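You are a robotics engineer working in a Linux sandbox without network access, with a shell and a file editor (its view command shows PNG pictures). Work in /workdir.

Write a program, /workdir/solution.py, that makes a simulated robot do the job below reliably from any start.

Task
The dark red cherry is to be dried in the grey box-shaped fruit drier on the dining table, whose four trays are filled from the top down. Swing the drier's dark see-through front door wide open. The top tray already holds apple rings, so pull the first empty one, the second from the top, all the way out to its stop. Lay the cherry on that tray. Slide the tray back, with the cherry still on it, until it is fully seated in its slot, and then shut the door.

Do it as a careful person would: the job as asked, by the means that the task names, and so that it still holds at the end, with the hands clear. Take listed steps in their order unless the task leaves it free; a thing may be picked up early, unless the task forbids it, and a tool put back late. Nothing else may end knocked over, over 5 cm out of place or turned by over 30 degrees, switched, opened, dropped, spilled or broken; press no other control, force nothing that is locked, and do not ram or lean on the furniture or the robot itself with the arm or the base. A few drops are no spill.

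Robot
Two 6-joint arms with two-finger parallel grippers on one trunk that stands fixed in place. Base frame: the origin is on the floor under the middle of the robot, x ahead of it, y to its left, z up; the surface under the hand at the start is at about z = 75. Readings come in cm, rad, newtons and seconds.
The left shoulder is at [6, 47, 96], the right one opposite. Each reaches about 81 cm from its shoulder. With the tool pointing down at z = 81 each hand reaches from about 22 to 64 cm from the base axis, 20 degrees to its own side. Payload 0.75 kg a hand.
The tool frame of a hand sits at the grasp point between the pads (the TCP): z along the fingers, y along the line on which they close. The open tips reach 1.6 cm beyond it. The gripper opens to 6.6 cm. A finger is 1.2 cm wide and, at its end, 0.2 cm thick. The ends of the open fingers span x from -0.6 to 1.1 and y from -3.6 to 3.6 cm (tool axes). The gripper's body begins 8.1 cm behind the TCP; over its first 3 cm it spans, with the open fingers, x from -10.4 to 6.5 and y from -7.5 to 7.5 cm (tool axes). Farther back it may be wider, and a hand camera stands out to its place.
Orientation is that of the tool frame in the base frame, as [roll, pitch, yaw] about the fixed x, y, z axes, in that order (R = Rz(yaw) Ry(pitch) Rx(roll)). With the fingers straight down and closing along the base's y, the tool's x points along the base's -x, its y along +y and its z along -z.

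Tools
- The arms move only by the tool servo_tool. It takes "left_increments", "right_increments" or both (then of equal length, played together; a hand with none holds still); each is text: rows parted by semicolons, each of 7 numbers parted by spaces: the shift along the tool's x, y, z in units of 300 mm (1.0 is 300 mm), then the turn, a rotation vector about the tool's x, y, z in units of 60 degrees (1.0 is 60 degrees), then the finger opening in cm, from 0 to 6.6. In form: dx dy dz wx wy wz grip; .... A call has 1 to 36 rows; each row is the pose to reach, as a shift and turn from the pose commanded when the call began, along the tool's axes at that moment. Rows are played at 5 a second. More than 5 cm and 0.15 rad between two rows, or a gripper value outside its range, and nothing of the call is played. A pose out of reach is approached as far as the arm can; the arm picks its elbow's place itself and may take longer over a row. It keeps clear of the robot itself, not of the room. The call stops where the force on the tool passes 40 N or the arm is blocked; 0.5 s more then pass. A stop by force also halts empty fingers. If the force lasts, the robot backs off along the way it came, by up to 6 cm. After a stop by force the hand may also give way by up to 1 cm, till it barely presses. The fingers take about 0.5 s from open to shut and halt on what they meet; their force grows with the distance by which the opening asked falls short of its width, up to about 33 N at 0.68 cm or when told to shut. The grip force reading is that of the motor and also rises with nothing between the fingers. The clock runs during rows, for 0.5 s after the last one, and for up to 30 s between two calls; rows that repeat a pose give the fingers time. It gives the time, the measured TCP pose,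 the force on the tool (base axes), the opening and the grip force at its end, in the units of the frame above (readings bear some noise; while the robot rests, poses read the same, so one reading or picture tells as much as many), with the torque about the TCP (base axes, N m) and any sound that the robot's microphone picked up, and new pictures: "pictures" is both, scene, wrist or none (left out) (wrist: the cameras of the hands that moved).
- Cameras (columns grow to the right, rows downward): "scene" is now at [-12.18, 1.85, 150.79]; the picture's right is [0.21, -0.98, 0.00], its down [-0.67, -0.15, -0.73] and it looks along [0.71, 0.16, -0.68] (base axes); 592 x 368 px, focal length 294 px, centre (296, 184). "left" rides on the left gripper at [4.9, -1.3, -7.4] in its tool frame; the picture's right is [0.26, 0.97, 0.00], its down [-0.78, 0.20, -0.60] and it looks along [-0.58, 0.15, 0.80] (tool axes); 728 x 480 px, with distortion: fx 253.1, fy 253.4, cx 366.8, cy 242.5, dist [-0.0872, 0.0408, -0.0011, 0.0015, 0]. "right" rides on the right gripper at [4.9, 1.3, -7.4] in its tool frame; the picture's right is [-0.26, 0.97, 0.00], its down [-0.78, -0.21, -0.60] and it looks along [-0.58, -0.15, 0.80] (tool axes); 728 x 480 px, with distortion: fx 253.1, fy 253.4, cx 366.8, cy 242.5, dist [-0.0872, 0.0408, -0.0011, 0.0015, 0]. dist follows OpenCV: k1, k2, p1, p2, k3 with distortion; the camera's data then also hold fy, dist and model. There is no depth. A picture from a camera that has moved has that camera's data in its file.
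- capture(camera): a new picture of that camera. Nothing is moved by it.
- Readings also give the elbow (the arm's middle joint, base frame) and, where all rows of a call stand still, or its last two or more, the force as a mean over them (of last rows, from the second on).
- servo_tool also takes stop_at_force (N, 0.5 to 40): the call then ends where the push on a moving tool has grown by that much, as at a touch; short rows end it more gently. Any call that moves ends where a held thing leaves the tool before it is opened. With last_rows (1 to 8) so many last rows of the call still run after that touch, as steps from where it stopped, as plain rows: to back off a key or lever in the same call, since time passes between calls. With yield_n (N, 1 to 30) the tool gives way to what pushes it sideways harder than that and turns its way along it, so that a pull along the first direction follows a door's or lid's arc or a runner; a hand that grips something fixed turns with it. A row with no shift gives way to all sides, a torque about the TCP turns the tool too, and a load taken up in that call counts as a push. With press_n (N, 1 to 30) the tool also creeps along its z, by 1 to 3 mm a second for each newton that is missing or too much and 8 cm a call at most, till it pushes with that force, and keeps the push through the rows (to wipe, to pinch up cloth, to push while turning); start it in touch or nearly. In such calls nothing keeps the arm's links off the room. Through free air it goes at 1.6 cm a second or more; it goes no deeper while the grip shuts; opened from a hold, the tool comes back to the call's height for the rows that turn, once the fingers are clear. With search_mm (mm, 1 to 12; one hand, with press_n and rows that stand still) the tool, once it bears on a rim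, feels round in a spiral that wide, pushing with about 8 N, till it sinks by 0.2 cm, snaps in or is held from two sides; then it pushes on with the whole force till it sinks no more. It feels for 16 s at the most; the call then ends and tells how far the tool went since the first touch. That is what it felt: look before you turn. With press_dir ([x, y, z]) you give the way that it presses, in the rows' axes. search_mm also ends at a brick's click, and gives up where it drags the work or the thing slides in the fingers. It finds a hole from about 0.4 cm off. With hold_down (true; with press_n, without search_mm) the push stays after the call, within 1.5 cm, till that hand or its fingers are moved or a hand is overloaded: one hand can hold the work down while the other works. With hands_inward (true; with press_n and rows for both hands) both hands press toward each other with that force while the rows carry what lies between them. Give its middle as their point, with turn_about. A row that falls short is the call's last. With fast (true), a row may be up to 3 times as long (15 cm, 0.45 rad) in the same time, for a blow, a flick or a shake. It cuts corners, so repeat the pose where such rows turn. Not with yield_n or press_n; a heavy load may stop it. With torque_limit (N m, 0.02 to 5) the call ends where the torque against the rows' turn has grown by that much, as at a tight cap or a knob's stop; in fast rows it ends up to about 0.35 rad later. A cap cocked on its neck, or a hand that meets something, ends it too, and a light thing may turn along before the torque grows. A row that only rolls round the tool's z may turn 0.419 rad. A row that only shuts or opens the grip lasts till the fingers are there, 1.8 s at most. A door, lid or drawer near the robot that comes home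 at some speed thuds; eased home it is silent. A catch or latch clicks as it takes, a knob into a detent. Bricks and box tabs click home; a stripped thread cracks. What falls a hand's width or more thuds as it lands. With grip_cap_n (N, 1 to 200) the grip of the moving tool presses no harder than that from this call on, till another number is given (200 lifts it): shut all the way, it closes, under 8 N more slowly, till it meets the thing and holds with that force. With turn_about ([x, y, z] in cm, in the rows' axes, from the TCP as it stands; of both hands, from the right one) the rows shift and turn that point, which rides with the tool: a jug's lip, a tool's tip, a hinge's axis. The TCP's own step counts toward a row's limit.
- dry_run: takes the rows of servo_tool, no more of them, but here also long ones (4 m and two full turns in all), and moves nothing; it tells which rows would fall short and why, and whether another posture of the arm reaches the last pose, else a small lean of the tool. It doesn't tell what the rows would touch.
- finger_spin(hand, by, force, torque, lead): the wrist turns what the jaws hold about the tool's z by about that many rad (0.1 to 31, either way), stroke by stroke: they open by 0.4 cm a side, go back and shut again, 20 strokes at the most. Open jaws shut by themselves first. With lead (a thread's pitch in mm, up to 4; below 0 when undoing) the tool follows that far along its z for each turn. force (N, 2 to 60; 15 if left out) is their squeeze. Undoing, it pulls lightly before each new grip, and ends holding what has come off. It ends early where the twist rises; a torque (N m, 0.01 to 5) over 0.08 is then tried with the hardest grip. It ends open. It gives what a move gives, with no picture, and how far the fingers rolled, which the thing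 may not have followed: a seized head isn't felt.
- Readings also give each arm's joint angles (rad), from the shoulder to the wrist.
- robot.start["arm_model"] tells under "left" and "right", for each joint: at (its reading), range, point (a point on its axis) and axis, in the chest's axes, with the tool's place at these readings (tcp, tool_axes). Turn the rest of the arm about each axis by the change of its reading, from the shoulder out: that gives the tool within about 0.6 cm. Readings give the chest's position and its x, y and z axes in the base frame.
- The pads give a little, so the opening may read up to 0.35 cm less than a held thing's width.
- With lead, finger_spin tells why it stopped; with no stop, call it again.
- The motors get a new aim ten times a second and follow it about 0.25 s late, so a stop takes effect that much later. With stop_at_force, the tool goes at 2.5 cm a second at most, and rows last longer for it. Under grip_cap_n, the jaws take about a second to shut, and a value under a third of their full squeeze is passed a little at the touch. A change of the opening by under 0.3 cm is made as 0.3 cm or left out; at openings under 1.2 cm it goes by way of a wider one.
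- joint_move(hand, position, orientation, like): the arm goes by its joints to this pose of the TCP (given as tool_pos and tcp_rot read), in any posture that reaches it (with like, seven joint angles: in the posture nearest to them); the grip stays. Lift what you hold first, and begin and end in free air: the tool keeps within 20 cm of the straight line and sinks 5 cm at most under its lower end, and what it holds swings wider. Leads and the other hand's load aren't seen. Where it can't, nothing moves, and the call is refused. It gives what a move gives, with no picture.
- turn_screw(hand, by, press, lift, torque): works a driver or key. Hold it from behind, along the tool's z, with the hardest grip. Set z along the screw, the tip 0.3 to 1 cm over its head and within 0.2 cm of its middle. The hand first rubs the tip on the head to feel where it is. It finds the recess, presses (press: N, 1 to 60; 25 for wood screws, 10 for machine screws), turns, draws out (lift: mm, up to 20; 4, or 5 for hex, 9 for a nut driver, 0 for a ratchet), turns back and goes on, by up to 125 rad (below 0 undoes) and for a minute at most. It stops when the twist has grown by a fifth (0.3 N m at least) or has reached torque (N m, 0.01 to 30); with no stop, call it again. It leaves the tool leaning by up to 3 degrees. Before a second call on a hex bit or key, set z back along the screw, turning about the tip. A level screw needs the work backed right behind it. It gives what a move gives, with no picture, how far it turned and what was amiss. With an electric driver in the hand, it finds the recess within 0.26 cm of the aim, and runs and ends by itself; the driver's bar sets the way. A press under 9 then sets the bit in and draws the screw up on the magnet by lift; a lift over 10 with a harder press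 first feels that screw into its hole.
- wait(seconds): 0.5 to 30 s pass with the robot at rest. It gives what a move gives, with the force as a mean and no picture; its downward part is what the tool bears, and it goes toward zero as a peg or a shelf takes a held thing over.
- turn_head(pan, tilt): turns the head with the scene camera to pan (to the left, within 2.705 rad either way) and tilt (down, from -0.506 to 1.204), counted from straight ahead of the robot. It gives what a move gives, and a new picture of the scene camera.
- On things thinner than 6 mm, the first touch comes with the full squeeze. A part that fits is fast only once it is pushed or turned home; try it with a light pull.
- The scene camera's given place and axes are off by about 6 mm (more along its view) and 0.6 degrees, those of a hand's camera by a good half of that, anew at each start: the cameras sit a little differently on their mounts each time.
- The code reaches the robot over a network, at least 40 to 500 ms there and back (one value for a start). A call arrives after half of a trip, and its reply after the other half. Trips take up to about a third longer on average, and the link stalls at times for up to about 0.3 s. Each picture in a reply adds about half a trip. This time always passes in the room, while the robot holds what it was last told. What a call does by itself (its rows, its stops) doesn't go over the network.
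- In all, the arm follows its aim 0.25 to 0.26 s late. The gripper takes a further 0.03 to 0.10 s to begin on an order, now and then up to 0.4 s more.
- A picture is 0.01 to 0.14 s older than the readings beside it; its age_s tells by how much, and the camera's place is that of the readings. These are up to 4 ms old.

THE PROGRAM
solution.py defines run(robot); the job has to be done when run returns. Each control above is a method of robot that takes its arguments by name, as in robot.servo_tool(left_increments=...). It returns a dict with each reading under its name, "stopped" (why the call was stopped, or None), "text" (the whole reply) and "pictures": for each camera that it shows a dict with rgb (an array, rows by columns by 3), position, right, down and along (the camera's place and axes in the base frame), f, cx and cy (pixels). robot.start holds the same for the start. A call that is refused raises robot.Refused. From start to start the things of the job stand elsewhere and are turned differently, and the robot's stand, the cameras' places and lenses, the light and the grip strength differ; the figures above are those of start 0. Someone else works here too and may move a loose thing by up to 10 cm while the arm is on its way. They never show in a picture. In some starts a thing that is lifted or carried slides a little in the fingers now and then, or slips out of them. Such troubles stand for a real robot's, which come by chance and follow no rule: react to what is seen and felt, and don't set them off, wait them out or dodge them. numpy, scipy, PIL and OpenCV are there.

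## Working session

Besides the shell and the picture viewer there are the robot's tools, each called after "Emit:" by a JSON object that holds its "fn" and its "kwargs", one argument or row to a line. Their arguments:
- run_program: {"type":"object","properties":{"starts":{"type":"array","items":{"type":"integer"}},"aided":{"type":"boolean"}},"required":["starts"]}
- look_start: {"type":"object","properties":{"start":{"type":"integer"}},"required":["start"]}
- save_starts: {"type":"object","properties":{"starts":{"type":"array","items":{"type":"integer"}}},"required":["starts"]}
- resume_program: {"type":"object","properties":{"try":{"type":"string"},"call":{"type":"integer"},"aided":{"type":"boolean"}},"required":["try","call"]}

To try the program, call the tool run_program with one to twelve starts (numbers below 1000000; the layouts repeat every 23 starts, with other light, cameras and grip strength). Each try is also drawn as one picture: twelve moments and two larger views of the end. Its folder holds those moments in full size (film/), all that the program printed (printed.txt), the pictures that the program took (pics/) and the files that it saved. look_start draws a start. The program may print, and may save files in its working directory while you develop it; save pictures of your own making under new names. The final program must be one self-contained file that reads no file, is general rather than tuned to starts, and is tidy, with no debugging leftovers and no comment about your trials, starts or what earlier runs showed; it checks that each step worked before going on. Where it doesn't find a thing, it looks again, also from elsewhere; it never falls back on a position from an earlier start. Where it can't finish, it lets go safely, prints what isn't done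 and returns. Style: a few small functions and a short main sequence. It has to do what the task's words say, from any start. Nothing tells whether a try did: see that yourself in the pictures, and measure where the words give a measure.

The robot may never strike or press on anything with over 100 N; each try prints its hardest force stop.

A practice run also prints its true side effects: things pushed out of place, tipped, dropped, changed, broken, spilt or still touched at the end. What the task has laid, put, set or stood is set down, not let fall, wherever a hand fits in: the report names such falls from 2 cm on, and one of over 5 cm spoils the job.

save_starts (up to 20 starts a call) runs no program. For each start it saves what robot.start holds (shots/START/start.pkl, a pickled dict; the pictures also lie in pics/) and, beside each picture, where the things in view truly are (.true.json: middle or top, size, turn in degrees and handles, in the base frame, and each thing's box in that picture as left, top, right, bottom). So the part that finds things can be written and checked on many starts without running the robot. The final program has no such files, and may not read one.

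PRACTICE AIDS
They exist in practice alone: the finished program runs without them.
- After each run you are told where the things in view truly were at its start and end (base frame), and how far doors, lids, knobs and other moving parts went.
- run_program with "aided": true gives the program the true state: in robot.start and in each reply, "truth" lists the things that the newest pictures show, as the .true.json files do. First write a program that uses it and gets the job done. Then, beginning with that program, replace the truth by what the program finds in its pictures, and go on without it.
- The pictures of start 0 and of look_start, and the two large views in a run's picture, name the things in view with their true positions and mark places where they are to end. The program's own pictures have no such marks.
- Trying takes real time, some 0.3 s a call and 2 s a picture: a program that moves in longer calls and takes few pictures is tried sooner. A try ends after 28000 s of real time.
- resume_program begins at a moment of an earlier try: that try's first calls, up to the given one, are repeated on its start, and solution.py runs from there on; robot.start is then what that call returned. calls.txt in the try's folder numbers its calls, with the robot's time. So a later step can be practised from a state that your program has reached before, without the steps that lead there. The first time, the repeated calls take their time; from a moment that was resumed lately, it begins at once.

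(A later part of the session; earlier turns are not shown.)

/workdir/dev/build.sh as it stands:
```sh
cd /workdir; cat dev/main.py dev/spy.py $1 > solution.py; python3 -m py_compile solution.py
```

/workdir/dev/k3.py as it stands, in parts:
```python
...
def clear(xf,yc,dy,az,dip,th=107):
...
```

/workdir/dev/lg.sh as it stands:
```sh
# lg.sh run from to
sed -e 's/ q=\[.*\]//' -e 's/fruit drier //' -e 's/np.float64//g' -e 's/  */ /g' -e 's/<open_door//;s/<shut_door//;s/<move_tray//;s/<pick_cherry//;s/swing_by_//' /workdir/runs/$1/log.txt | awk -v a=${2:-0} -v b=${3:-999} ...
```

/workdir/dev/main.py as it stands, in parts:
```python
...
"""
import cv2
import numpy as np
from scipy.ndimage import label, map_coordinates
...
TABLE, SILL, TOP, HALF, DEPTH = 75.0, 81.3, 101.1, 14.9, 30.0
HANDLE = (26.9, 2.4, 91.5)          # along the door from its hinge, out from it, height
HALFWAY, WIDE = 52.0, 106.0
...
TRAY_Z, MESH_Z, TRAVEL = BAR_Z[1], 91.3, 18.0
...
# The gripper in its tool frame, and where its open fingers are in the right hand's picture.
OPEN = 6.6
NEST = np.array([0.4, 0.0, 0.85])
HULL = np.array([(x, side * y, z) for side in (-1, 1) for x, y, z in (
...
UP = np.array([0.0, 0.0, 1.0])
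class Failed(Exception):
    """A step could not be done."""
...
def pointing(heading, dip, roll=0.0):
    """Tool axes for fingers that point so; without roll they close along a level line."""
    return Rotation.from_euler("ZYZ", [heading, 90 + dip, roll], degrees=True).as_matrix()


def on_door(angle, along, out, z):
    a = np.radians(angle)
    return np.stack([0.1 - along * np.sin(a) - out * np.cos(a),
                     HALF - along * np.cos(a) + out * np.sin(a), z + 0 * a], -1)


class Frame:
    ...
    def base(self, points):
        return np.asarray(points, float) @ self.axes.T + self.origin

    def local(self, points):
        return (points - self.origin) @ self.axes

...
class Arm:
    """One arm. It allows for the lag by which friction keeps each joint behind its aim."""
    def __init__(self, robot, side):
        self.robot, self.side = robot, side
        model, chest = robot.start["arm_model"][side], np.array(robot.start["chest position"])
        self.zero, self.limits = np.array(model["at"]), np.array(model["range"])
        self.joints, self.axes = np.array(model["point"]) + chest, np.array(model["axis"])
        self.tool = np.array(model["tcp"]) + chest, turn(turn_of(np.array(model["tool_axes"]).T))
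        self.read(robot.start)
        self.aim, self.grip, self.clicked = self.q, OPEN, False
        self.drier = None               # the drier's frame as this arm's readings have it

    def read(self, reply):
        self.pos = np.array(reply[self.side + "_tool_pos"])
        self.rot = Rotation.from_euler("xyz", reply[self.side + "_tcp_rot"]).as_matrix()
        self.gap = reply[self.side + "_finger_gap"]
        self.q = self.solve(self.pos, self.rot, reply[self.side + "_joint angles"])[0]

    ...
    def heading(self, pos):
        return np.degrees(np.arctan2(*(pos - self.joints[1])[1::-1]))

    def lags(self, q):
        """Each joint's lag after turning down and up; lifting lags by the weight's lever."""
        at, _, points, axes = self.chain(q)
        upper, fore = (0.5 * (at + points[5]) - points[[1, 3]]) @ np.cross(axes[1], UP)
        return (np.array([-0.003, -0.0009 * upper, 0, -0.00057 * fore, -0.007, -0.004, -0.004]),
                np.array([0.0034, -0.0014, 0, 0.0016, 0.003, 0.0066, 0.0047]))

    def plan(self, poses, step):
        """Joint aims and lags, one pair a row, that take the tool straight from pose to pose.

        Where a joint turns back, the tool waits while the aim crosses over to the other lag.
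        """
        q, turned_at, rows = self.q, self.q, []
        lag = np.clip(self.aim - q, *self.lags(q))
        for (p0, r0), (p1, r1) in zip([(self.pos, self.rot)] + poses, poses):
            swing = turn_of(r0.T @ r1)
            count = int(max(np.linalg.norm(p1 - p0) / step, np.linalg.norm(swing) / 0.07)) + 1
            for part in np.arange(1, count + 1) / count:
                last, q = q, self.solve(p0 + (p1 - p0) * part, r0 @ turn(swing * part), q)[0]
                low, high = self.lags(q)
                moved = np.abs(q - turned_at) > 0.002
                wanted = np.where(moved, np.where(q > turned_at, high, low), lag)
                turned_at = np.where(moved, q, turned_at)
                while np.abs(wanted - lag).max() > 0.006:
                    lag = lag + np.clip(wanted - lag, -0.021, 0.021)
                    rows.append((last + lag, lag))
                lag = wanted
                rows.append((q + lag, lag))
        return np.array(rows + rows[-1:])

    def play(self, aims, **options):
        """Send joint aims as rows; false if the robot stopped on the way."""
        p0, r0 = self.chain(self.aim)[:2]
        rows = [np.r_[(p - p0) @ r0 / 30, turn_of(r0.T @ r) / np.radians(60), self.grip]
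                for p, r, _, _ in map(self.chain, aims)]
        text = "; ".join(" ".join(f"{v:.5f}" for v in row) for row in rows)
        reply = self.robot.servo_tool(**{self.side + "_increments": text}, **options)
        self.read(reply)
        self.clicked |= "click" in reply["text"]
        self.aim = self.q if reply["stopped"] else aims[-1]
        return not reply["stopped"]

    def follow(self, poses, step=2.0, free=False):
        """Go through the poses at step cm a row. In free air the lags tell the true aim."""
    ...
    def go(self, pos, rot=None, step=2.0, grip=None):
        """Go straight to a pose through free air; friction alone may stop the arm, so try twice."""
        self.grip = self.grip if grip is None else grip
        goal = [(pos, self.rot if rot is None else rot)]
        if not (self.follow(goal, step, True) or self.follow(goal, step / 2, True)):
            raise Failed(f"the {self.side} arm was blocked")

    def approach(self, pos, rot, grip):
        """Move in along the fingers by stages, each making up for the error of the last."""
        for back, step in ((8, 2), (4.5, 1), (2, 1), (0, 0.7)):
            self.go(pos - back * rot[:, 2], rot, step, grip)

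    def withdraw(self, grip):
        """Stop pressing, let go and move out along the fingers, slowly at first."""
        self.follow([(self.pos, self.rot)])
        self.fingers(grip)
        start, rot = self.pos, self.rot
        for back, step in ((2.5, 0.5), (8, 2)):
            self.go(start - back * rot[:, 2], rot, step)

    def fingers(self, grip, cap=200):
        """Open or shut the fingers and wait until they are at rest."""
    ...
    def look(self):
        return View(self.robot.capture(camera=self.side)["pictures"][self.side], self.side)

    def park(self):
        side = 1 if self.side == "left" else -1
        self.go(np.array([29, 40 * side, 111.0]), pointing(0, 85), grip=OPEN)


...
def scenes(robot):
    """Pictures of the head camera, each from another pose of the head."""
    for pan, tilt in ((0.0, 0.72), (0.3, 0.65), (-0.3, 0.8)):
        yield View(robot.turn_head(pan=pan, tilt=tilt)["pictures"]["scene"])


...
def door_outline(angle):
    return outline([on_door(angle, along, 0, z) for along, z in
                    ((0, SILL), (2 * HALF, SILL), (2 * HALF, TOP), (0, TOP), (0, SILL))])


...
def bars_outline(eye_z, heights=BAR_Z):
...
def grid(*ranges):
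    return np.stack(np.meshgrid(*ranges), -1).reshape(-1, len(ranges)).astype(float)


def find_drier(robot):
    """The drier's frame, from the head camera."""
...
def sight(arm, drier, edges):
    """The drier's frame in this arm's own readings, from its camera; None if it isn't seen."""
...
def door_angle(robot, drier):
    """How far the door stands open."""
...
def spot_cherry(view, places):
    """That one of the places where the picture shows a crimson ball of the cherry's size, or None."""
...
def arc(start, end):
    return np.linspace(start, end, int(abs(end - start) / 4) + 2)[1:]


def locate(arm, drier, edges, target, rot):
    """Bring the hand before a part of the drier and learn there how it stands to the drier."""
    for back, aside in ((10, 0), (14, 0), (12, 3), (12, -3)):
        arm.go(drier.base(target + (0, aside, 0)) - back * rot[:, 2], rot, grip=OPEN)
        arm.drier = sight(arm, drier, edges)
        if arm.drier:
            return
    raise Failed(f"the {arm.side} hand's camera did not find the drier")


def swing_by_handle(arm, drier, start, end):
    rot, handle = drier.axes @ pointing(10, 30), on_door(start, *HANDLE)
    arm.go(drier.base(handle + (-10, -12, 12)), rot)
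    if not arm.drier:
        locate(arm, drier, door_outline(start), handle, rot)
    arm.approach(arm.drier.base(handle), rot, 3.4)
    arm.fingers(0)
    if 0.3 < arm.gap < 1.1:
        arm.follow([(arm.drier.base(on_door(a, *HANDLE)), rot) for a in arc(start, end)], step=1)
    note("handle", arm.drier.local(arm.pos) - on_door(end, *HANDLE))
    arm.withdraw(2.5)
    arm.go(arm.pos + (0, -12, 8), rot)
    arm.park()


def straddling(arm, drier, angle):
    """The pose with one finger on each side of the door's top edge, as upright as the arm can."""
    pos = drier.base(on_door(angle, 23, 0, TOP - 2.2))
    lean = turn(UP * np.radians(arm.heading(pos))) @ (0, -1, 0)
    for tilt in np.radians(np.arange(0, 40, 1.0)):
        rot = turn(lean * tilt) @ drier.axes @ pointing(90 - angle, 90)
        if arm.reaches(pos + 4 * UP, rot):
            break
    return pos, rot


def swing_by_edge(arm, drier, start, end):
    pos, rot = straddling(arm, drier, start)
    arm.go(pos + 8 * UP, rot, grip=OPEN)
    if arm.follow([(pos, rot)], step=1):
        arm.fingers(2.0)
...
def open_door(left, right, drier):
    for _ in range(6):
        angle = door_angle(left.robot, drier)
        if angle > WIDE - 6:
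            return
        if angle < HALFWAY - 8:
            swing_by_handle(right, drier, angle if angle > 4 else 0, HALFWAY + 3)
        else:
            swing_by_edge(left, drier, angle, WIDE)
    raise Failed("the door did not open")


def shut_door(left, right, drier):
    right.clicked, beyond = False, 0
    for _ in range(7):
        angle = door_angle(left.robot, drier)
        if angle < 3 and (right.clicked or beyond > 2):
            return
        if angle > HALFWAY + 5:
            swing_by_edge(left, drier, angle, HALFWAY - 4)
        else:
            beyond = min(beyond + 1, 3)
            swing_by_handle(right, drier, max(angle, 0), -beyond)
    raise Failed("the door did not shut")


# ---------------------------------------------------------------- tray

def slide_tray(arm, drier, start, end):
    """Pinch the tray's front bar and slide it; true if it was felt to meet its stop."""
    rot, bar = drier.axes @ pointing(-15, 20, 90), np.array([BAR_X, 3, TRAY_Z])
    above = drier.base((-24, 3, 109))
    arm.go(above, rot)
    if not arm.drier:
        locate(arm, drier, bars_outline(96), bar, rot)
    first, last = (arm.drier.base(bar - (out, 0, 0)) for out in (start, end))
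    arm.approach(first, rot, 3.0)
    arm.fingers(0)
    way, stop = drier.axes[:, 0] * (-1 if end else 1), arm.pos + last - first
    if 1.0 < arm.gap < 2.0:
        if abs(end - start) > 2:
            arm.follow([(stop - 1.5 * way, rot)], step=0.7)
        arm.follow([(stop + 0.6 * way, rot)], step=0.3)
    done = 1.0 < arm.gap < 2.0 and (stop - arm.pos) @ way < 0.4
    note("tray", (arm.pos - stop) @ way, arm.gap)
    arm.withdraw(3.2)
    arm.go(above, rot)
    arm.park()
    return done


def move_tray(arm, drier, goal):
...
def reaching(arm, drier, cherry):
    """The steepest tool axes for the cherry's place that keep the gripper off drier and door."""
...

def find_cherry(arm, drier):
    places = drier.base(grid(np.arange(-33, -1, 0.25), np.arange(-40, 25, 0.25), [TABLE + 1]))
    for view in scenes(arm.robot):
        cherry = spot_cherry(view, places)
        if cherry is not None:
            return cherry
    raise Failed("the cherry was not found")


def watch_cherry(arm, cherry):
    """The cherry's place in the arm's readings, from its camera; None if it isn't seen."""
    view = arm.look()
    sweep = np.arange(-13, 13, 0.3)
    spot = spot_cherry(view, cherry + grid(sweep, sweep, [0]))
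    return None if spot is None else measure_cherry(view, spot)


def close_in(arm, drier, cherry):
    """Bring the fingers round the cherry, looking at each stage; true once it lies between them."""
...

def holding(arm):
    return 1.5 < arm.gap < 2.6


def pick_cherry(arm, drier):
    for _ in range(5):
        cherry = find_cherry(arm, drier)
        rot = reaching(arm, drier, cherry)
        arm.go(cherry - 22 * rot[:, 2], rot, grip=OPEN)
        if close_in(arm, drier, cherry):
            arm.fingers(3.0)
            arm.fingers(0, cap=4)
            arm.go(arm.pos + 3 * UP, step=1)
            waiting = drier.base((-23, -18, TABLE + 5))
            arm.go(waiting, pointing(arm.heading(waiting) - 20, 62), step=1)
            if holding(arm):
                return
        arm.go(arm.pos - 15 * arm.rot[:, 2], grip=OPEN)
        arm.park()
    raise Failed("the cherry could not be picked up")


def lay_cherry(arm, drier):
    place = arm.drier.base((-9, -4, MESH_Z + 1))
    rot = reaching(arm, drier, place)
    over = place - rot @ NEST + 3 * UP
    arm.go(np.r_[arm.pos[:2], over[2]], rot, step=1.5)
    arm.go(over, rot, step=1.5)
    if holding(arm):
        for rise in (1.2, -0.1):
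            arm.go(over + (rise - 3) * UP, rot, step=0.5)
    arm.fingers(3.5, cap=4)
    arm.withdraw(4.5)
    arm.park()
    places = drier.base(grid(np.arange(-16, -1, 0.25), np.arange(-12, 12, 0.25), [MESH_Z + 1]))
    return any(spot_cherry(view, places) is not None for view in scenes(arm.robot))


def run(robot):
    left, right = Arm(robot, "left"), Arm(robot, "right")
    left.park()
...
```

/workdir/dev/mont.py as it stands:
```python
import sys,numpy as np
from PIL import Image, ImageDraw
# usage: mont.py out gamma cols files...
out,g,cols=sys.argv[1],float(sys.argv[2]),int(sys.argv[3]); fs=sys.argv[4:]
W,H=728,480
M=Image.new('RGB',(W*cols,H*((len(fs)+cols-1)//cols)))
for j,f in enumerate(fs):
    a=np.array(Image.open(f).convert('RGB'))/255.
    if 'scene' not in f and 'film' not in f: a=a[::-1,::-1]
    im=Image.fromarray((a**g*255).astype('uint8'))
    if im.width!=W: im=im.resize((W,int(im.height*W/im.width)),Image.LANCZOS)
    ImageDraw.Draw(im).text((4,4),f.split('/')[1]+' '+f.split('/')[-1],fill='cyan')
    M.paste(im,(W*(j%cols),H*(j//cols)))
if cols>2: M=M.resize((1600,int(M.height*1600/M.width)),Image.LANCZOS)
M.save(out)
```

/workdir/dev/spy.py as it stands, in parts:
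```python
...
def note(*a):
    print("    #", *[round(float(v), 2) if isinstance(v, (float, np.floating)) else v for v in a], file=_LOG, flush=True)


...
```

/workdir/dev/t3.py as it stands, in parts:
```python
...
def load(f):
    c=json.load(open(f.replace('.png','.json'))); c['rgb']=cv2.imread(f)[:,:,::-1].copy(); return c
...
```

View /workdir/start0/pics/000_scene.png

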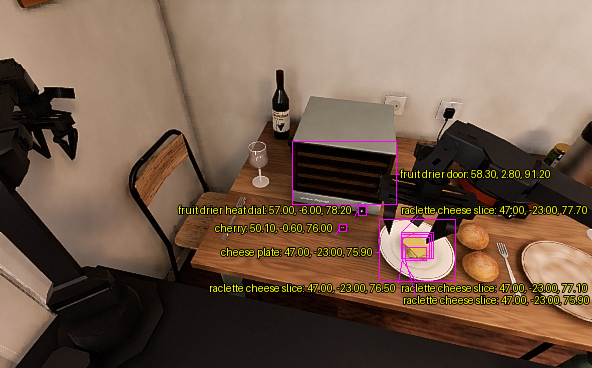

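```bash
cd /workdir; ls runs/0*/pics | tr '\n' ' ' | cut -c1-3000; echo; python3 - <<'E'
import json
t=json.load(open('shots/0/pics/000_scene.true.json'))
for x in t['things']:
    if 'drier' in x['name'] or 'cherry' in x['name']: print(x)
E
```

```text
runs/003_start0/pics: 000_left.json 000_left.png 000_right.json 000_right.png 000_scene.json 000_scene.png 001_right.json 001_right.png 001_scene.json 001_scene.png 003_right.json 003_right.png 004_right.json 004_right.png 004_scene.json 004_scene.png 005_right.json 005_right.png 006_right.json 006_right.png 006_scene.json 006_scene.png 007_scene.json 007_scene.png  runs/004_start0/pics: 000_left.json 000_left.png 000_right.json 000_right.png 000_scene.json 000_scene.png 001_scene.json 001_scene.png 004_right.json 004_right.png 006_right.json 006_right.png 007_right.json 007_right.png 008_right.json 008_right.png 008_scene.json 008_scene.png 009_right.json 009_right.png 009_scene.json 009_scene.png 010_right.json 010_right.png 010_scene.json 010_scene.png 011_right.json 011_right.png 011_scene.json 011_scene.png 012_right.json 012_right.png 013_right.json 013_right.png 013_scene.json 013_scene.png 014_right.json 014_right.png 014_scene.json 014_scene.png 016_scene.json 016_scene.png  runs/005_start0/pics: 017_right.json 017_right.png 017_scene.json 017_scene.png 018_left.json 018_left.png 018_scene.json 018_scene.png 019_left.json 019_left.png 020_left.json 020_left.png 020_scene.json 020_scene.png 021_left.json 021_left.png 023_left.json 023_left.png 023_scene.json 023_scene.png 025_left.json 025_left.png 025_scene.json 025_scene.png 027_right.json 027_right.png 027_scene.json 027_scene.png 028_right.json 028_right.png 028_scene.json 028_scene.png 029_right.json 029_right.png 029_scene.json 029_scene.png 030_right.json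 030_right.png 030_scene.json 030_scene.png  runs/006_start0/pics: 033_right.json 033_right.png 033_scene.json 033_scene.png 034_right.json 034_right.png 035_right.json 035_right.png 036_right.json 036_right.png 037_right.json 037_right.png 039_right.json 039_right.png 040_right.json 040_right.png 041_right.json 041_right.png 042_right.json 042_right.png  runs/007_start2/pics: 000_left.json 000_left.png 000_right.json 000_right.png 000_scene.json 000_scene.png  runs/007_start3/pics: 000_left.json 000_left.png 000_right.json 000_right.png 000_scene.json 000_scene.png  runs/007_start7/pics: 000_left.json 000_left.png 000_right.json 000_right.png 000_scene.json 000_scene.png  runs/008_start0/pics: 000_left.json 000_left.png 000_right.json 000_right.png 000_scene.json 000_scene.png 004_scene.json 004_scene.png 008_scene.json 008_scene.png 011_scene.json 011_scene.png 015_scene.json 015_scene.png 018_scene.json 018_scene.png  runs/009_start0/pics: 000_left.json 000_left.png 000_right.json 000_right.png 000_scene.json 000_scene.png 004_scene.json 004_scene.png 005_scene.json 005_scene.png 009_right.json 009_right.png 024_scene.json 024_scene.png 035_scene.json 035_scene.png 036_scene.json 036_scene.png 043_right.json 043_right.png 047_right.json 047_right.png 052_right.json 052_right.png 057_right.json 057_right.png 059_right.json 059_right.png 065_left.json 065_left.png 072_left.json 072_left.png 076_left.json 076_left.png 083_scene.jso

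{'name': 'fruit drier door', 'centre': [58.3, 2.8, 91.2], 'handles': [[55.7, -9.0, 91.5]], 'moves': 'turns', 'axis': [0.0, 0.0, -1.0], 'pivot': [58.1, 17.9, 85.0], 'now': 0.2, 'shut_open': [0.0, 110.0], 'box': [292, 141, 396, 204]}
{'name': 'cherry', 'centre': [50.1, -0.6, 76.0], 'size': [2.2, 2.2, 2.0], 'yaw': 108.0, 'tilt': 0, 'foot_top_z': [75.0, 77.0], 'box': [339, 224, 346, 231]}
{'name': 'fruit drier heat dial', 'centre': [57.0, -6.0, 78.2], 'handles': [[56.8, -6.0, 78.2]], 'moves': 'turns', 'axis': [1.0, 0.0, 0.0], 'pivot': [58.0, -6.0, 78.2], 'now': 0.0, 'shut_open': [0.0, 200.0], 'box': [358, 206, 366, 215]}
```

```bash
cd /workdir; python3 dev/mont.py dev/a.png 0.5 2 runs/004_start0/pics/{006,007,008,010,012,013}_right.png
```

```text
(no output)
```

View /workdir/dev/a.png

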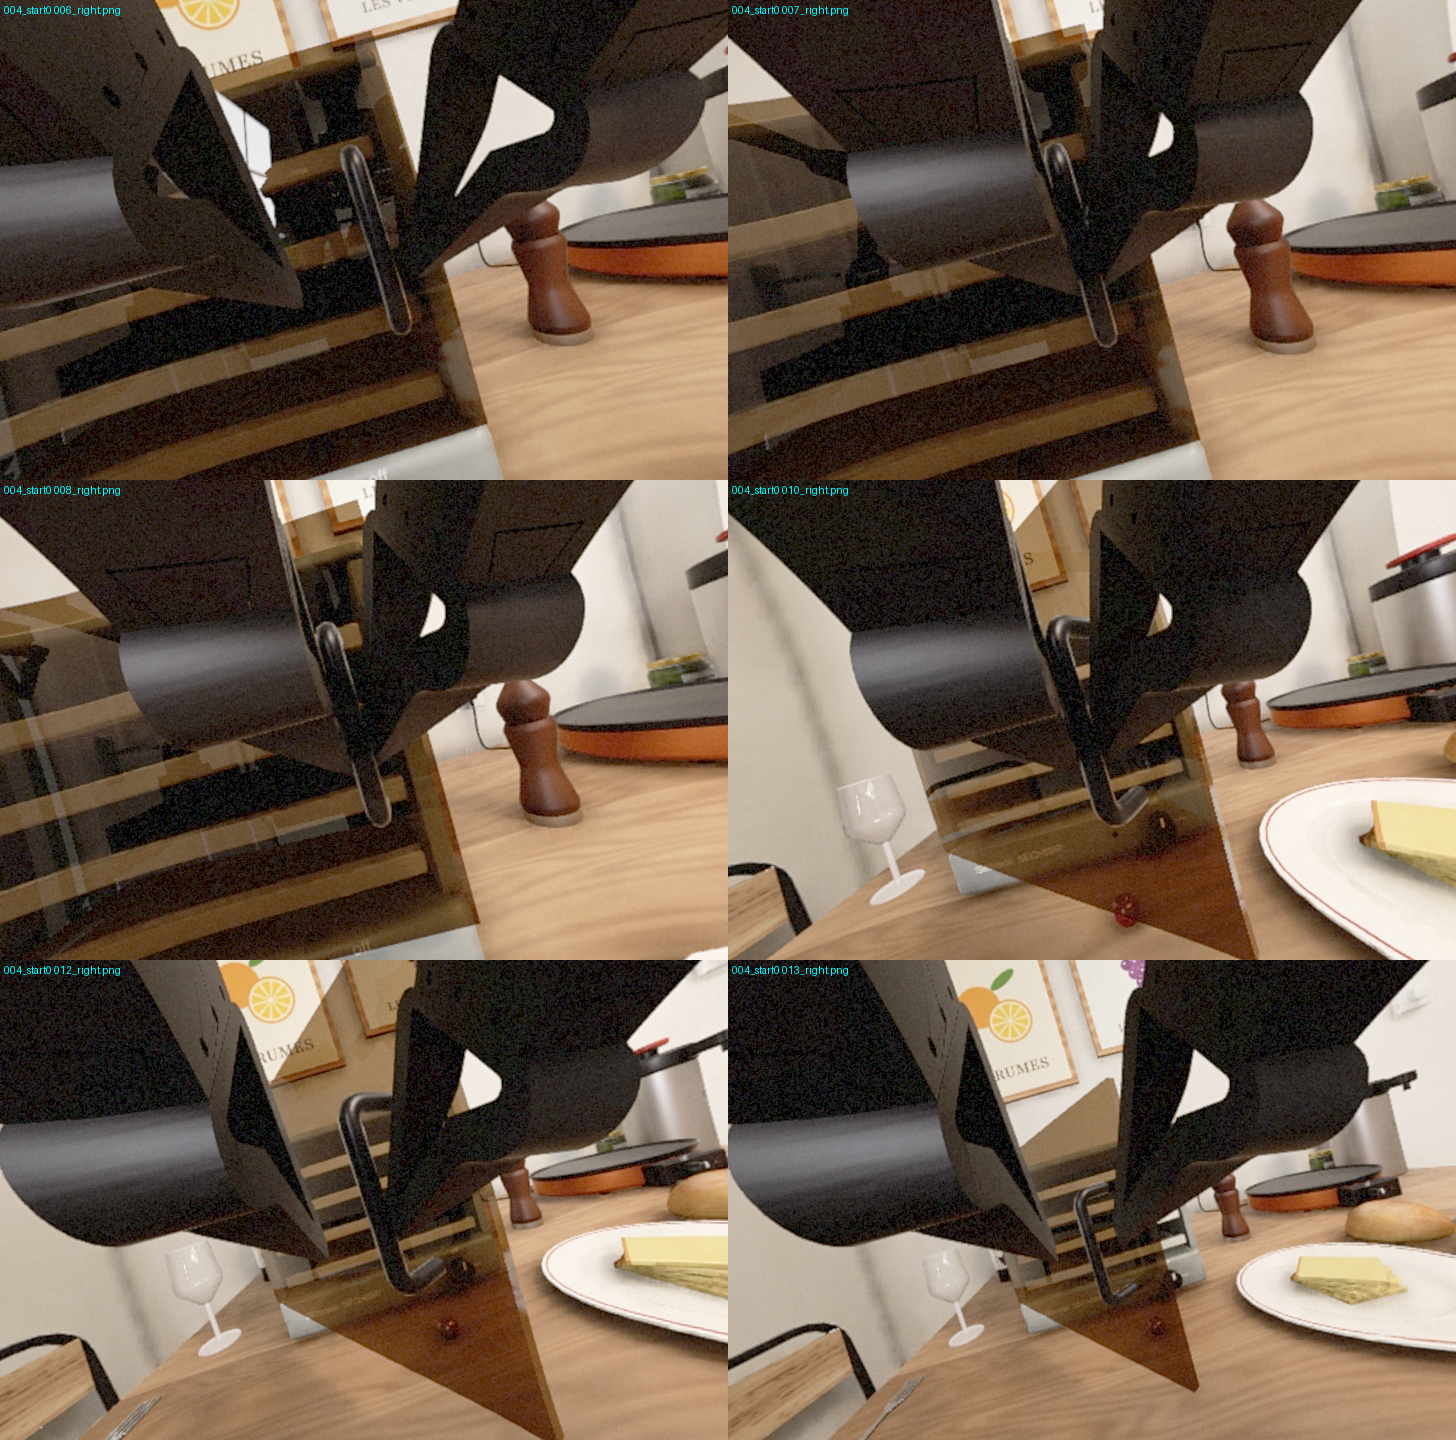

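```bash
cd /workdir; python3 - <<'E'
import json,numpy as np
for i in range(23):
    th={t['name']:t for c in('scene','left','right') for t in json.load(open(f'shots/{i}/pics/000_{c}.true.json'))['things']}
    pv=np.array(th['fruit drier door']['pivot'])-[.1,14.9,85]
    c=th.get('cherry',{}).get('centre')
    print(i,pv.round(1)[:2],c, None if c is None else (np.array(c)-pv).round(1)[:2], None if c is None else round(float(np.linalg.norm(np.array(c)-[6,-47,96])),1))
E
cat dev/sim.py; sh dev/lg.sh 011_start3 | cut -c1-250 | sed -n 1,40p
```

```text
0 [58.  3.] [50.1, -0.6, 76.0] [-7.9 -3.6] 67.1
1 [53. -2.] [31.1, -8.4, 76.0] [-21.9  -6.4] 50.2
2 [58.  3.] [41.6, 0.5, 76.0] [-16.4  -2.5] 62.6
3 [63.  8.] [36.7, -10.8, 76.0] [-26.3 -18.8] 51.5
4 [58. -2.] None None None
5 [53.  8.] [38.4, -2.2, 76.0] [-14.6 -10.2] 58.8
6 [53. -2.] [25.9, -9.6, 76.0] [-27.1  -7.6] 46.8
7 [58.  3.] [37.3, 3.0, 76.0] [-20.7   0. ] 62.3
8 [53. -2.] [30.8, -10.8, 76.0] [-22.2  -8.8] 48.2
9 [53. -2.] [25.3, -15.7, 76.0] [-27.7 -13.7] 41.9
10 [58.  3.] [41.5, 2.3, 76.0] [-16.5  -0.7] 64.0
11 [58.  3.] [30.2, -7.3, 76.0] [-27.8 -10.3] 50.6
12 [58.  3.] None None None
13 [53.  8.] [27.5, -10.0, 76.0] [-25.5 -18. ] 47.2
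14 [53.  8.] [28.7, -3.0, 76.0] [-24.3 -11. ] 53.4
15 [58.  3.] [35.3, 1.8, 76.0] [-22.7  -1.2] 60.3
16 [53. -2.] [42.9, -3.2, 76.0] [-10.1  -1.2] 60.7
17 [58.  3.] [34.8, -7.9, 76.0] [-23.2 -10.9] 52.5
18 [53.  8.] [46.3, 2.8, 76.0] [-6.7 -5.2] 67.1
19 [58.  3.] [37.8, -2.8, 76.0] [-20.2  -5.8] 58.0
20 [53.  8.] [24.0, 0.0, 76.0] [-29.  -8.] 54.2
21 [53. -2.] [40.0, -7.2, 76.0] [-13.   -5.2] 56.0
22 [53. -2.] [25.1, -14.2, 76.0] [-27.9 -12.2] 42.9
"""kinematic dry check of main.py: reach, joint limits, clearances"""
import sys,pickle,json; sys.path.insert(0,'/workdir/dev')
import numpy as np, main as M
from main import *
np.set_printoptions(precision=2,suppress=True,linewidth=190)
M.note=lambda *a: None
def boxd(P,lo,hi): return np.linalg.norm(np.maximum(np.maximum(np.array(lo)-P,P-np.array(hi)),0),axis=1).min()
class World:
    def __init__(s,i,origin=None,cherry=None):
        s.start=pickle.load(open(f'/workdir/shots/{i}/start.pkl','rb'))
        th={t['name']:t for c in('scene','left','right') for t in json.load(open(f'/workdir/shots/{i}/pics/000_{c}.true.json'))['things']}
        s.d=Frame(np.array(th['fruit drier door']['pivot'])-[.1,14.9,85],0); s.cherry=s.d.local(np.array(th['cherry']['centre'])) if 'cherry' in th else np.array([-8,-8,76.])
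        if origin is not None: s.d=Frame(origin,0)
        if cherry is not None: s.cherry=np.array(cherry,float)
        s.door=0; s.out=0; s.rep={}; s.body={}
    def record(s,arm,q,prev):
        f=sys._getframe(2); names=[]
        while f and f.f_code.co_name!='run': names.append(f.f_code.co_name); f=f.f_back
        tag=next((n for n in names if n in('park','swing_by_handle','swing_by_edge','slide_tray','pick_cherry','lay_cherry','find_cherry')),'?')+arm.side[0]
        p,R,pts,_=arm.chain(q); L=s.d.local
        hull=L(p+HULL@R.T); link=L(np.r_[np.linspace(pts[1],pts[3],10),np.linspace(pts[3],pts[5],20),np.linspace(pts[5],p-12*R[:,2],6)])
        s.body[arm.side]=np.r_[hull,link,L(p)[None]]
        tcp=L(p)
        if arm.grip<=2.0 and 'swing' in tag:
            v=tcp[:2]-[.1,HALF]; s.door=max(0,np.degrees(np.arctan2(-v[0],-v[1]))-(5.1 if 'handle' in tag else 0))
        if arm.grip==0 and 'tray' in tag: s.out=np.clip(2.3-tcp[0],0,18)
        door=np.array([on_door(s.door,a,0,z) for a in np.linspace(0,30,16) for z in np.linspace(81.3,101.1,11)])
        dd=lambda P: np.linalg.norm(P[:,None]-door[None],axis=2).min()
        ob=lambda P: min(boxd(P,(0,-15,75),(30,15,101.1)),boxd(P,(-31,-99,0),(99,99,75)),boxd(P,(1.9-s.out,-13.5,91.3),(2,13.5,92.7)),boxd(P,(4,25,75),(12,33,91.5)),boxd(P,(-21,-36,75),(-1,-16,77)))
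        other=s.body.get('left' if arm.side=='right' else 'right')
        v=dict(hull=ob(hull),hdoor=dd(hull),link=ob(link),ldoor=dd(link),q5=abs(q[5]),lim=np.minimum(q-arm.limits[:,0],arm.limits[:,1]-q)[[0,1,3,4,5,6]].min(),
               D=-np.linalg.norm(pts[5]-pts[1]),dq=-np.abs(q-prev).max(),arms=99 if other is None else np.linalg.norm(s.body[arm.side][:,None]-other[None],axis=2).min(),miss=-arm.worst)
        r=s.rep.setdefault(tag,{})
        for k in v: r[k]=min(r.get(k,99),v[k])
def play(arm,aims,**o):
    w=arm.robot
    for q in aims: w.record(arm,q,arm.q); arm.q=q
    arm.aim=arm.q; arm.pos,arm.rot=arm.chain(arm.q)[:2]; arm.worst=0
    arm.gap=arm.grip if arm.grip>0 else (1.5 if arm.side=='left' else .55 if arm.pos[2]>85 and abs(np.degrees(np.arcsin(-arm.rot[2,2]))-30)<2 else 2.1)
    if arm.side=='right' and arm.gap==2.1: w.cherry=w.d.local(arm.pos+arm.rot@NEST)
    arm.heard=''
    return True
_solve=Arm.solve
def solve(arm,*a):
    q,m=_solve(arm,*a); arm.worst=max(getattr(arm,'worst',0),m); return q,m
Arm.play=play; Arm.solve=solve; Arm.lags=lambda s,q:(np.zeros(7),np.zeros(7)); Arm.look=lambda s:None
M.find_drier=lambda r:r.d; M.sight=lambda a,d,e:d; M.door_angle=lambda r,d:r.door; M.scenes=lambda r:[r]; M.spot_cherry=lambda v,p:1
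M.find_cherry=lambda a,d:d.base(a.robot.cherry); M.watch_cherry=lambda a,*c:a.robot.d.base(a.robot.cherry)
M.tray_out=lambda r,d:r.out
def check(*a,**k):
    w=World(*a,**k); c=w.cherry.copy(); M.run(w); print(a,k,w.d.origin,c)
    for t,r in w.rep.items(): print('   %-17s'%t,' '.join(f'{k}={abs(v):5.2f}' for k,v in r.items()))
if __name__=='__main__':
    for i in sys.argv[1:]: check(int(i))

[1] park t=4.7 L n=20 p=[ 28.7 40.16 111.15] F=[10.8 -4.8 6.2] gap=6.59 gf=0.2 | T door (0.2, [63.1, 22.9, 85.0]) | T cherry [36.7, -10.8, 76.0] | # err [-0.3 0.16 0.15]
[2] park t=9.8 R n=21 p=[ 28.91 -40.22 111.39] F=[11.5 4.9 8.3] gap=6.59 gf=0.1 | # err [-0.09 -0.22 0.39]
[3] find_drier t=11.2 | # drier [-0. -0. -0. 62.67 7.2 -0. ] 0.78
[4] door_angle t=13.2 | # door -1.5 0.57
[5] handle t=18.2 R n=20 p=[ 50.35 -16.56 103.64] F=[ -9.9 -11. 0.3] gap=6.59 gf=0.1 | # err [0.08 0.19 0.14]
[6] locate<handle t=21.0 R n=10 p=[51.6 -6.46 96.16] F=[-10. -15.9 0.5] gap=6.59 gf=0.0 | # err [-0.18 -0.2 -0.34]
[7] look<sight<locate<handle t=None | # sight right [-2.77 -1.4 -0.21] [ 1.5 0.42 -0.25] 0.58 0.6
[8] approach<handle t=23.2 R n=4 p=[55.08 -5.58 95.32] F=[-14.6 -14.9 1. ] gap=3.4 gf=0.0 | # err [ 0.09 -0.03 0.08]
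[9] approach<handle t=25.1 R n=5 p=[58.04 -4.86 93.43] F=[-16.4 -15.6 1.8] gap=3.4 gf=0.0 | # err [ 0.06 0.18 -0.06]
[10] approach<handle t=26.7 R n=4 p=[60.15 -4.73 92.3 ] F=[-17.4 -18.1 2.8] gap=3.4 gf=0.1 | # err [ 0.03 -0.06 0.06]
[11] approach<handle t=28.3 R n=4 p=[61.83 -4.44 91.12] F=[-19. -18.9 4.3] gap=3.4 gf=0.1 | # err [ 0.01 -0.06 -0.12]
[12] fingers<handle t=29.7 R n=2 p=[62.01 -4.57 91.12] F=[-15.7 -15.4 5. ] gap=0.52 gf=32.8 | T door (-0.0, [63.1, 22.9, 85.0])
[13] fingers<handle t=31.0 R n=2 p=[62.02 -4.56 91.12] F=[-14.9 -15.6 4.9] gap=0.52 gf=33.1
[14] handle t=35.8 R n=20 p=[49.38 0.05 91.34] F=[ 5. 5.4 -13.4] gap=0.46 gf=32.7 | T door (29.4, [63.1, 22.9, 85.0])
[15] handle t=40.5 R n=19 p=[41.28 8.64 91.32] F=[ -3.1 -22.8 2.3] gap=0.43 gf=32.7 | T door (55.1, [63.0, 22.8, 85.0]) | # err [ 0.41 -0.51 0.08] | # handle [ 0.42 -0.5 0.08]
[16] withdraw<handle t=41.7 R n=2 p=[41.3 8.62 91.32] F=[ 7.3 16.4 4.4] gap=0.42 gf=33.7 | T door (55.0, [63.0, 22.8, 85.0]) | # err [ 0.02 -0.02 0. ]
[17] fingers<withdraw<handle t=43.1 R n=2 p=[41.12 8.71 91.24] F=[3.3 6.6 3. ] gap=2.52 gf=0.0 | T door (53.2, [63.0, 22.8, 85.0])
[18] withdraw<handle t=46.1 R n=11 p=[38.74 8.19 92.49] F=[ 9.5 26.1 -5.9] gap=2.52 gf=0.0 | T door (53.3, [63.0, 22.8, 85.0]) | # err [-0.23 -0.15 0.03]
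[19] withdraw<handle t=48.0 R n=5 p=[34.26 7.58 95.05] F=[ 6.9 26.2 -4.3] gap=2.52 gf=0.1 | # err [ 0.01 0.05 -0.11]
[20] handle t=51.2 R n=12 p=[ 34.2 -4.29 102.98] F=[ 3.9 20. -0.7] gap=2.52 gf=0.0 | # err [-0.06 0.13 -0.07]
[21] park<handle t=56.6 R n=23 p=[ 29.28 -40.14 111.31] F=[ -9.9 -2.5 -12.6] gap=6.59 gf=0.1 | # err [ 0.28 -0.14 0.31]
[22] door_angle t=58.0 | T upper tray (0.04, [[64.9, 7.9, 92.0]]) | # door 52.0 0.4
[23] edge t=63.6 L n=23 p=[ 45.08 8.12 107.15] F=[-17.9 18. -12.8] gap=6.59 gf=0.0 | # err [0.43 0.11 0.25]
[24] edge t=67.0 L n=13 p=[44.44 7.83 99.06] F=[ 16.7 -15.2 4.4] gap=6.59 gf=0.0 | # err [-0.21 -0.18 0.16]
[25] fingers<edge t=68.6 L n=2 p=[44.42 7.87 99. ] F=[ 16.5 -17.7 3.1] gap=1.99 gf=0.1 | T door (51.7, [63.0, 22.8, 85.0])
[26] edge t=75.9 L n=32 p=[40.69 28.51 98.58] F=[14. -7.7 1.3] gap=2.0 gf=0.0 | T door (104.2, [63.0, 22.8, 85.0]) | # err [-0.06 -0.02 -0.32]
[27] fingers<edge t=77.3 L n=2 p=[40.68 28.53 98.59] F=[13.2 -8.3 0.9] gap=5.0 gf=0.0
[28] edge t=79.5 L n=7 p=[ 40.81 28.69 106.63] F=[ 0.9 -0.3 -8.9] gap=5.0 gf=0.1 | # err [0.13 0.16 0.04]
[29] park<edge t=82.8 L n=12 p=[ 28.81 40.02 110.92] F=[12. -4.6 5.7] gap=6.59 gf=0.1 | # err [-0.19 0.02 -0.08]
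[30] door_angle t=84.2 | # door 102.5 0.51
[31] find_cherry t=85.7 | # spot [ 36.59 -11.45 76. ] 0.23
[32] pick_cherry t=90.6 R n=19 p=[ 32.74 -13.75 97.49] F=[ -8.7 -11.2 -2. ] gap=6.59 gf=0.0 | # err [ 0.14 -0.01 -0.03]
[33] close_in t=94.6 R n=16 p=[ 35.12 -12.38 85.59] F=[1.8 1.9 6.6] gap=6.59 gf=0.1 | # err [-0.02 -0.06 -0.13]
[34] look<watch_cherry<close_in t=None | # spot [ 36.79 -11.61 76. ] 0.49 | # measure [ 36.85 -11.74 75.61] [0.15 0.16 0.18] | # cherry 0 0.52 [-0.16 -0.28 9.3 ]
[35] close_in t=97.8 R n=9 p=[ 36.38 -11.96 79.37] F=[ -8.6 -10.1 5.1] gap=5.59 gf=0.0 | # err [-0.11 -0.02 -0.08]
[36] look<watch_cherry<close_in t=None | # spot [ 36.75 -11.54 75.61] 0.53 | # measure [ 36.91 -11.5 75.56] [0.2 0.23 0.32] | # cherry 1 0.25 [-0.28 0.13 3.02]
[37] close_in t=100.2 R n=5 p=[ 37.09 -11.53 76.71] F=[-14.1 -15.6 12.2] gap=5.61 gf=0.7 | # err [-0.01 -0.13 0.23]
[38] look<watch_cherry<close_in t=None | # spot [ 36.81 -11.3 75.56] 0.53 | # measure [ 36.93 -11.41 75.62] [0.31 0.7 0.86] | # cherry 2 0.12 [-0.09 0.18 0.19]
[39] fingers t=102.1 R n=2 p=[ 37.42 -11.76 76.66] F=[-11.6 -16.3 8.1] gap=3.07 gf=1.6
```

```bash
cd /workdir; cp dev/main.py dev/main_v1.py; python3 - <<'E'
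s=open('dev/main.py').read()
def rep(a,b):
    global s
    assert s.count(a)==1,(s.count(a),a)
    s=s.replace(a,b)
def between(a,b,new):
    global s
    i=s.index(a); j=s.index(b,i) if b else len(s)
    s=s[:i]+new+s[j:]
rep('''import cv2
import numpy''','''from contextlib import suppress

import cv2
import numpy''')
rep("OPEN = 6.6\n","OPEN, TIP = 6.6, 1.6\n")
rep("self.aim, self.grip, self.clicked = self.q, OPEN, False","self.aim, self.grip, self.clicked = self.at_rest(), OPEN, False")
rep('''    def plan(self, poses, step):''','''    def at_rest(self):
        """The aim that the robot takes up by itself where it has stopped."""
        return self.q + np.mean(self.lags(self.q), axis=0)

    def plan(self, poses, step):''')
rep('self.aim = self.q if reply["stopped"] else aims[-1]','self.aim = self.at_rest() if reply["stopped"] else aims[-1]')
between("def locate(","def straddling(",'''def locate(arm, drier, edges, target, rot):
    """Look at a part of the drier from several places before it until two sights agree."""
    frames = []
    for offset in ((-16, 0, 3), (-11, 0, 2), (-14, 3, 4), (-13, -3, 1), (-19, -2, 3)):
        arm.go(drier.base(np.add(target, offset)), rot, grip=OPEN)
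        frame = sight(arm, drier, edges)
        if frame:
            if any(np.linalg.norm(frame.origin - other.origin) < 1 for other in frames):
                return frame
            frames.append(frame)
    raise Failed(f"the {arm.side} hand's camera did not find the drier")


def pull_handle(arm, drier, start, end):
    rot, handle = drier.axes @ pointing(10, 30), on_door(start, *HANDLE)
    arm.go(drier.base(handle + (-14, -12, 12)), rot)
    arm.drier = locate(arm, drier, door_outline(start), handle, rot)
    arm.approach(arm.drier.base(handle), rot, 3.4)
    arm.fingers(0)
    if 0.15 < arm.gap < 1.1:
        arm.follow([(arm.drier.base(on_door(a, *HANDLE)), rot) for a in arc(start, end)], step=1)
    note("handle", arm.drier.local(arm.pos) - on_door(end, *HANDLE))
    arm.withdraw(2.5)
    arm.go(arm.pos + (0, -12, 8), rot)
    arm.park()


def push_door(arm, drier, start, force):
    """Push the door with the fingertips, above its handle, until it clicks or holds the hand back."""
    rot = drier.axes @ pointing(10, 30)
    path = [(arm.drier.base(on_door(a, 26, 0, TOP - 2.5)) - TIP * rot[:, 2], rot)
            for a in arc(start + 16, 4)]
    arm.go(path[0][0] + 8 * UP, rot, grip=0)
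    arm.go(*path[0], step=1)
    arm.clicked = False
    if arm.follow(path, step=1):
        arm.press(drier.axes[:, 0], 4.0, force)
    arm.go(arm.pos - 10 * rot[:, 2], rot, step=1)
    arm.park()


''')
rep('''    def withdraw(self, grip):''','''    def press(self, way, limit, lag):
        """Creep along a way until a catch clicks or the hand is held back by lag cm."""
        start, rot = self.pos, self.rot
        for far in np.arange(0.4, limit, 0.4):
            if not self.follow([(start + far * way, rot)], step=0.2):
                return
            if self.clicked or far - (self.pos - start) @ way > lag:
                return

    def withdraw(self, grip):''')
rep("swing_by_handle(right, drier, angle if angle > 4 else 0, HALFWAY + 3)","pull_handle(right, drier, angle if angle > 4 else 0, HALFWAY + 3)")
between("def shut_door(","# ---------------------------------------------------------------- tray",'''def shut_door(left, right, drier):
    pushes = 0
    for _ in range(7):
        angle = door_angle(left.robot, drier)
        if angle < 3 and pushes and (right.clicked or pushes > 2):
            return
        if angle > HALFWAY + 5:
            swing_by_edge(left, drier, angle, HALFWAY - 6)
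        else:
            pushes += 1
            push_door(right, drier, max(angle, 0), 0.5 + 0.3 * pushes)
    raise Failed("the door did not shut")


''')
rep('''        locate(arm, drier, bars_outline(96), bar, rot)''','''        arm.drier = locate(arm, drier, bars_outline(96), bar, rot)''')
rep("arm.follow([(stop + 0.6 * way, rot)], step=0.3)","arm.follow([(stop + 0.4 * way, rot)], step=0.3)")
between("def find_cherry(","def watch_cherry(",'''def table_views(arm, drier):
    """Pictures of the table before the drier: the head's first, then the hand's from above."""
    yield from scenes(arm.robot)
    for place in ((-26, -16, 106), (-24, -2, 108)):
        arm.go(drier.base(place), pointing(20, 88), grip=OPEN)
        yield arm.look()


def find_cherry(arm, drier):
    places = drier.base(grid(np.arange(-33, -1, 0.25), np.arange(-40, 25, 0.25), [TABLE + 1]))
    for view in table_views(arm, drier):
        cherry = spot_cherry(view, places)
        if cherry is not None:
            return cherry
    raise Failed("the cherry was not found")


''')
between("def holding(",None,'''def holding(arm):
    return arm.grip == 0 and 1.5 < arm.gap < 2.6


def waiting(arm, drier, height):
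    """The pose that keeps the cherry so high over the table, aside from the tray's way."""
    place = drier.base((-23, -18, TABLE + 1 + height))
    rot = pointing(arm.heading(place) - 20, 62)
    return place - rot @ NEST, rot


def pick_cherry(arm, drier):
    for _ in range(5):
        cherry = find_cherry(arm, drier)
        rot = reaching(arm, drier, cherry)
        arm.go(cherry - 22 * rot[:, 2], rot, grip=OPEN)
        if close_in(arm, drier, cherry):
            arm.fingers(3.0)
            arm.fingers(0, cap=4)
            arm.go(arm.pos + 3 * UP, step=1)
            arm.go(*waiting(arm, drier, 3), step=1)
            if holding(arm):
                return
        arm.go(arm.pos - 15 * arm.rot[:, 2], grip=OPEN)
        arm.park()
    raise Failed("the cherry could not be picked up")


def lay_cherry(arm, drier):
    """Lay the cherry on the tray; true if it is seen there afterwards."""
    place = arm.drier.base((-9, -4, MESH_Z + 1))
    rot = reaching(arm, drier, place)
    over = place - rot @ NEST + 3 * UP
    arm.go(np.r_[arm.pos[:2], over[2]], rot, step=1.5)
    arm.go(over, rot, step=1.5)
    if holding(arm):
        for rise in (1.2, -0.1):
            arm.go(over + (rise - 3) * UP, rot, step=0.5)
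    arm.fingers(3.5, cap=4)
    arm.withdraw(4.5)
    arm.park()
    places = drier.base(grid(np.arange(-16, -1, 0.25), np.arange(-12, 12, 0.25), [MESH_Z + 1]))
    return any(spot_cherry(view, places) is not None for view in scenes(arm.robot))


def load_tray(left, right, drier):
    """The cherry is taken up first, as the tray may come to cover it."""
    for _ in range(4):
        pick_cherry(right, drier)
        move_tray(left, drier, TRAVEL)
        if lay_cherry(right, drier):
            return
        move_tray(left, drier, 0)
    raise Failed("the cherry did not stay on the tray")


def let_go(left, right, drier):
    """Set the cherry down if it is still held, and bring both hands clear."""
    for arm in (left, right):
        with suppress(Failed, arm.robot.Refused):
            if arm is right and holding(arm):
                for height in (max(3, arm.pos[2] - TABLE - 1), 0):
                    arm.go(*waiting(arm, drier, height), step=1)
            arm.withdraw(max(arm.gap, 3.5))
            arm.park()


def run(robot):
    left, right, drier = Arm(robot, "left"), Arm(robot, "right"), None
    steps = [("open the door", lambda: open_door(left, right, drier)),
             ("lay the cherry on the pulled-out tray", lambda: load_tray(left, right, drier)),
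             ("slide the tray back", lambda: move_tray(left, drier, 0)),
             ("shut the door", lambda: shut_door(left, right, drier))]
    try:
        left.park()
        right.park()
        drier = find_drier(robot)
        while steps:
            steps[0][1]()
            steps.pop(0)
        print("Done: the cherry is on the second tray, and tray and door are shut.")
    except (Failed, robot.Refused) as reason:
        print(f"Not done: {', '.join(name for name, _ in steps)}; {reason}.")
        let_go(left, right, drier)
''')
open('dev/main.py','w').write(s)
E
sed -i 's/s\/swing_by_\/\//s\/swing_by_\/\/;s\/<load_tray\/\//' dev/lg.sh; cat dev/lg.sh; sh dev/build.sh
```

```text
# lg.sh run from to
sed -e 's/ q=\[.*\]//' -e 's/fruit drier //' -e 's/np.float64//g' -e 's/  */ /g' -e 's/<open_door//;s/<shut_door//;s/<move_tray//;s/<pick_cherry//;s/swing_by_//;s/<load_tray//' /workdir/runs/$1/log.txt | awk -v a=${2:-0} -v b=${3:-999} '/^\[/{n=substr($1,2)+0; on=(n>=a&&n<=b); if(on) printf "\n%s",substr($0,1,230); next} on{printf " |%s",substr($0,1,110)}'; echo
```

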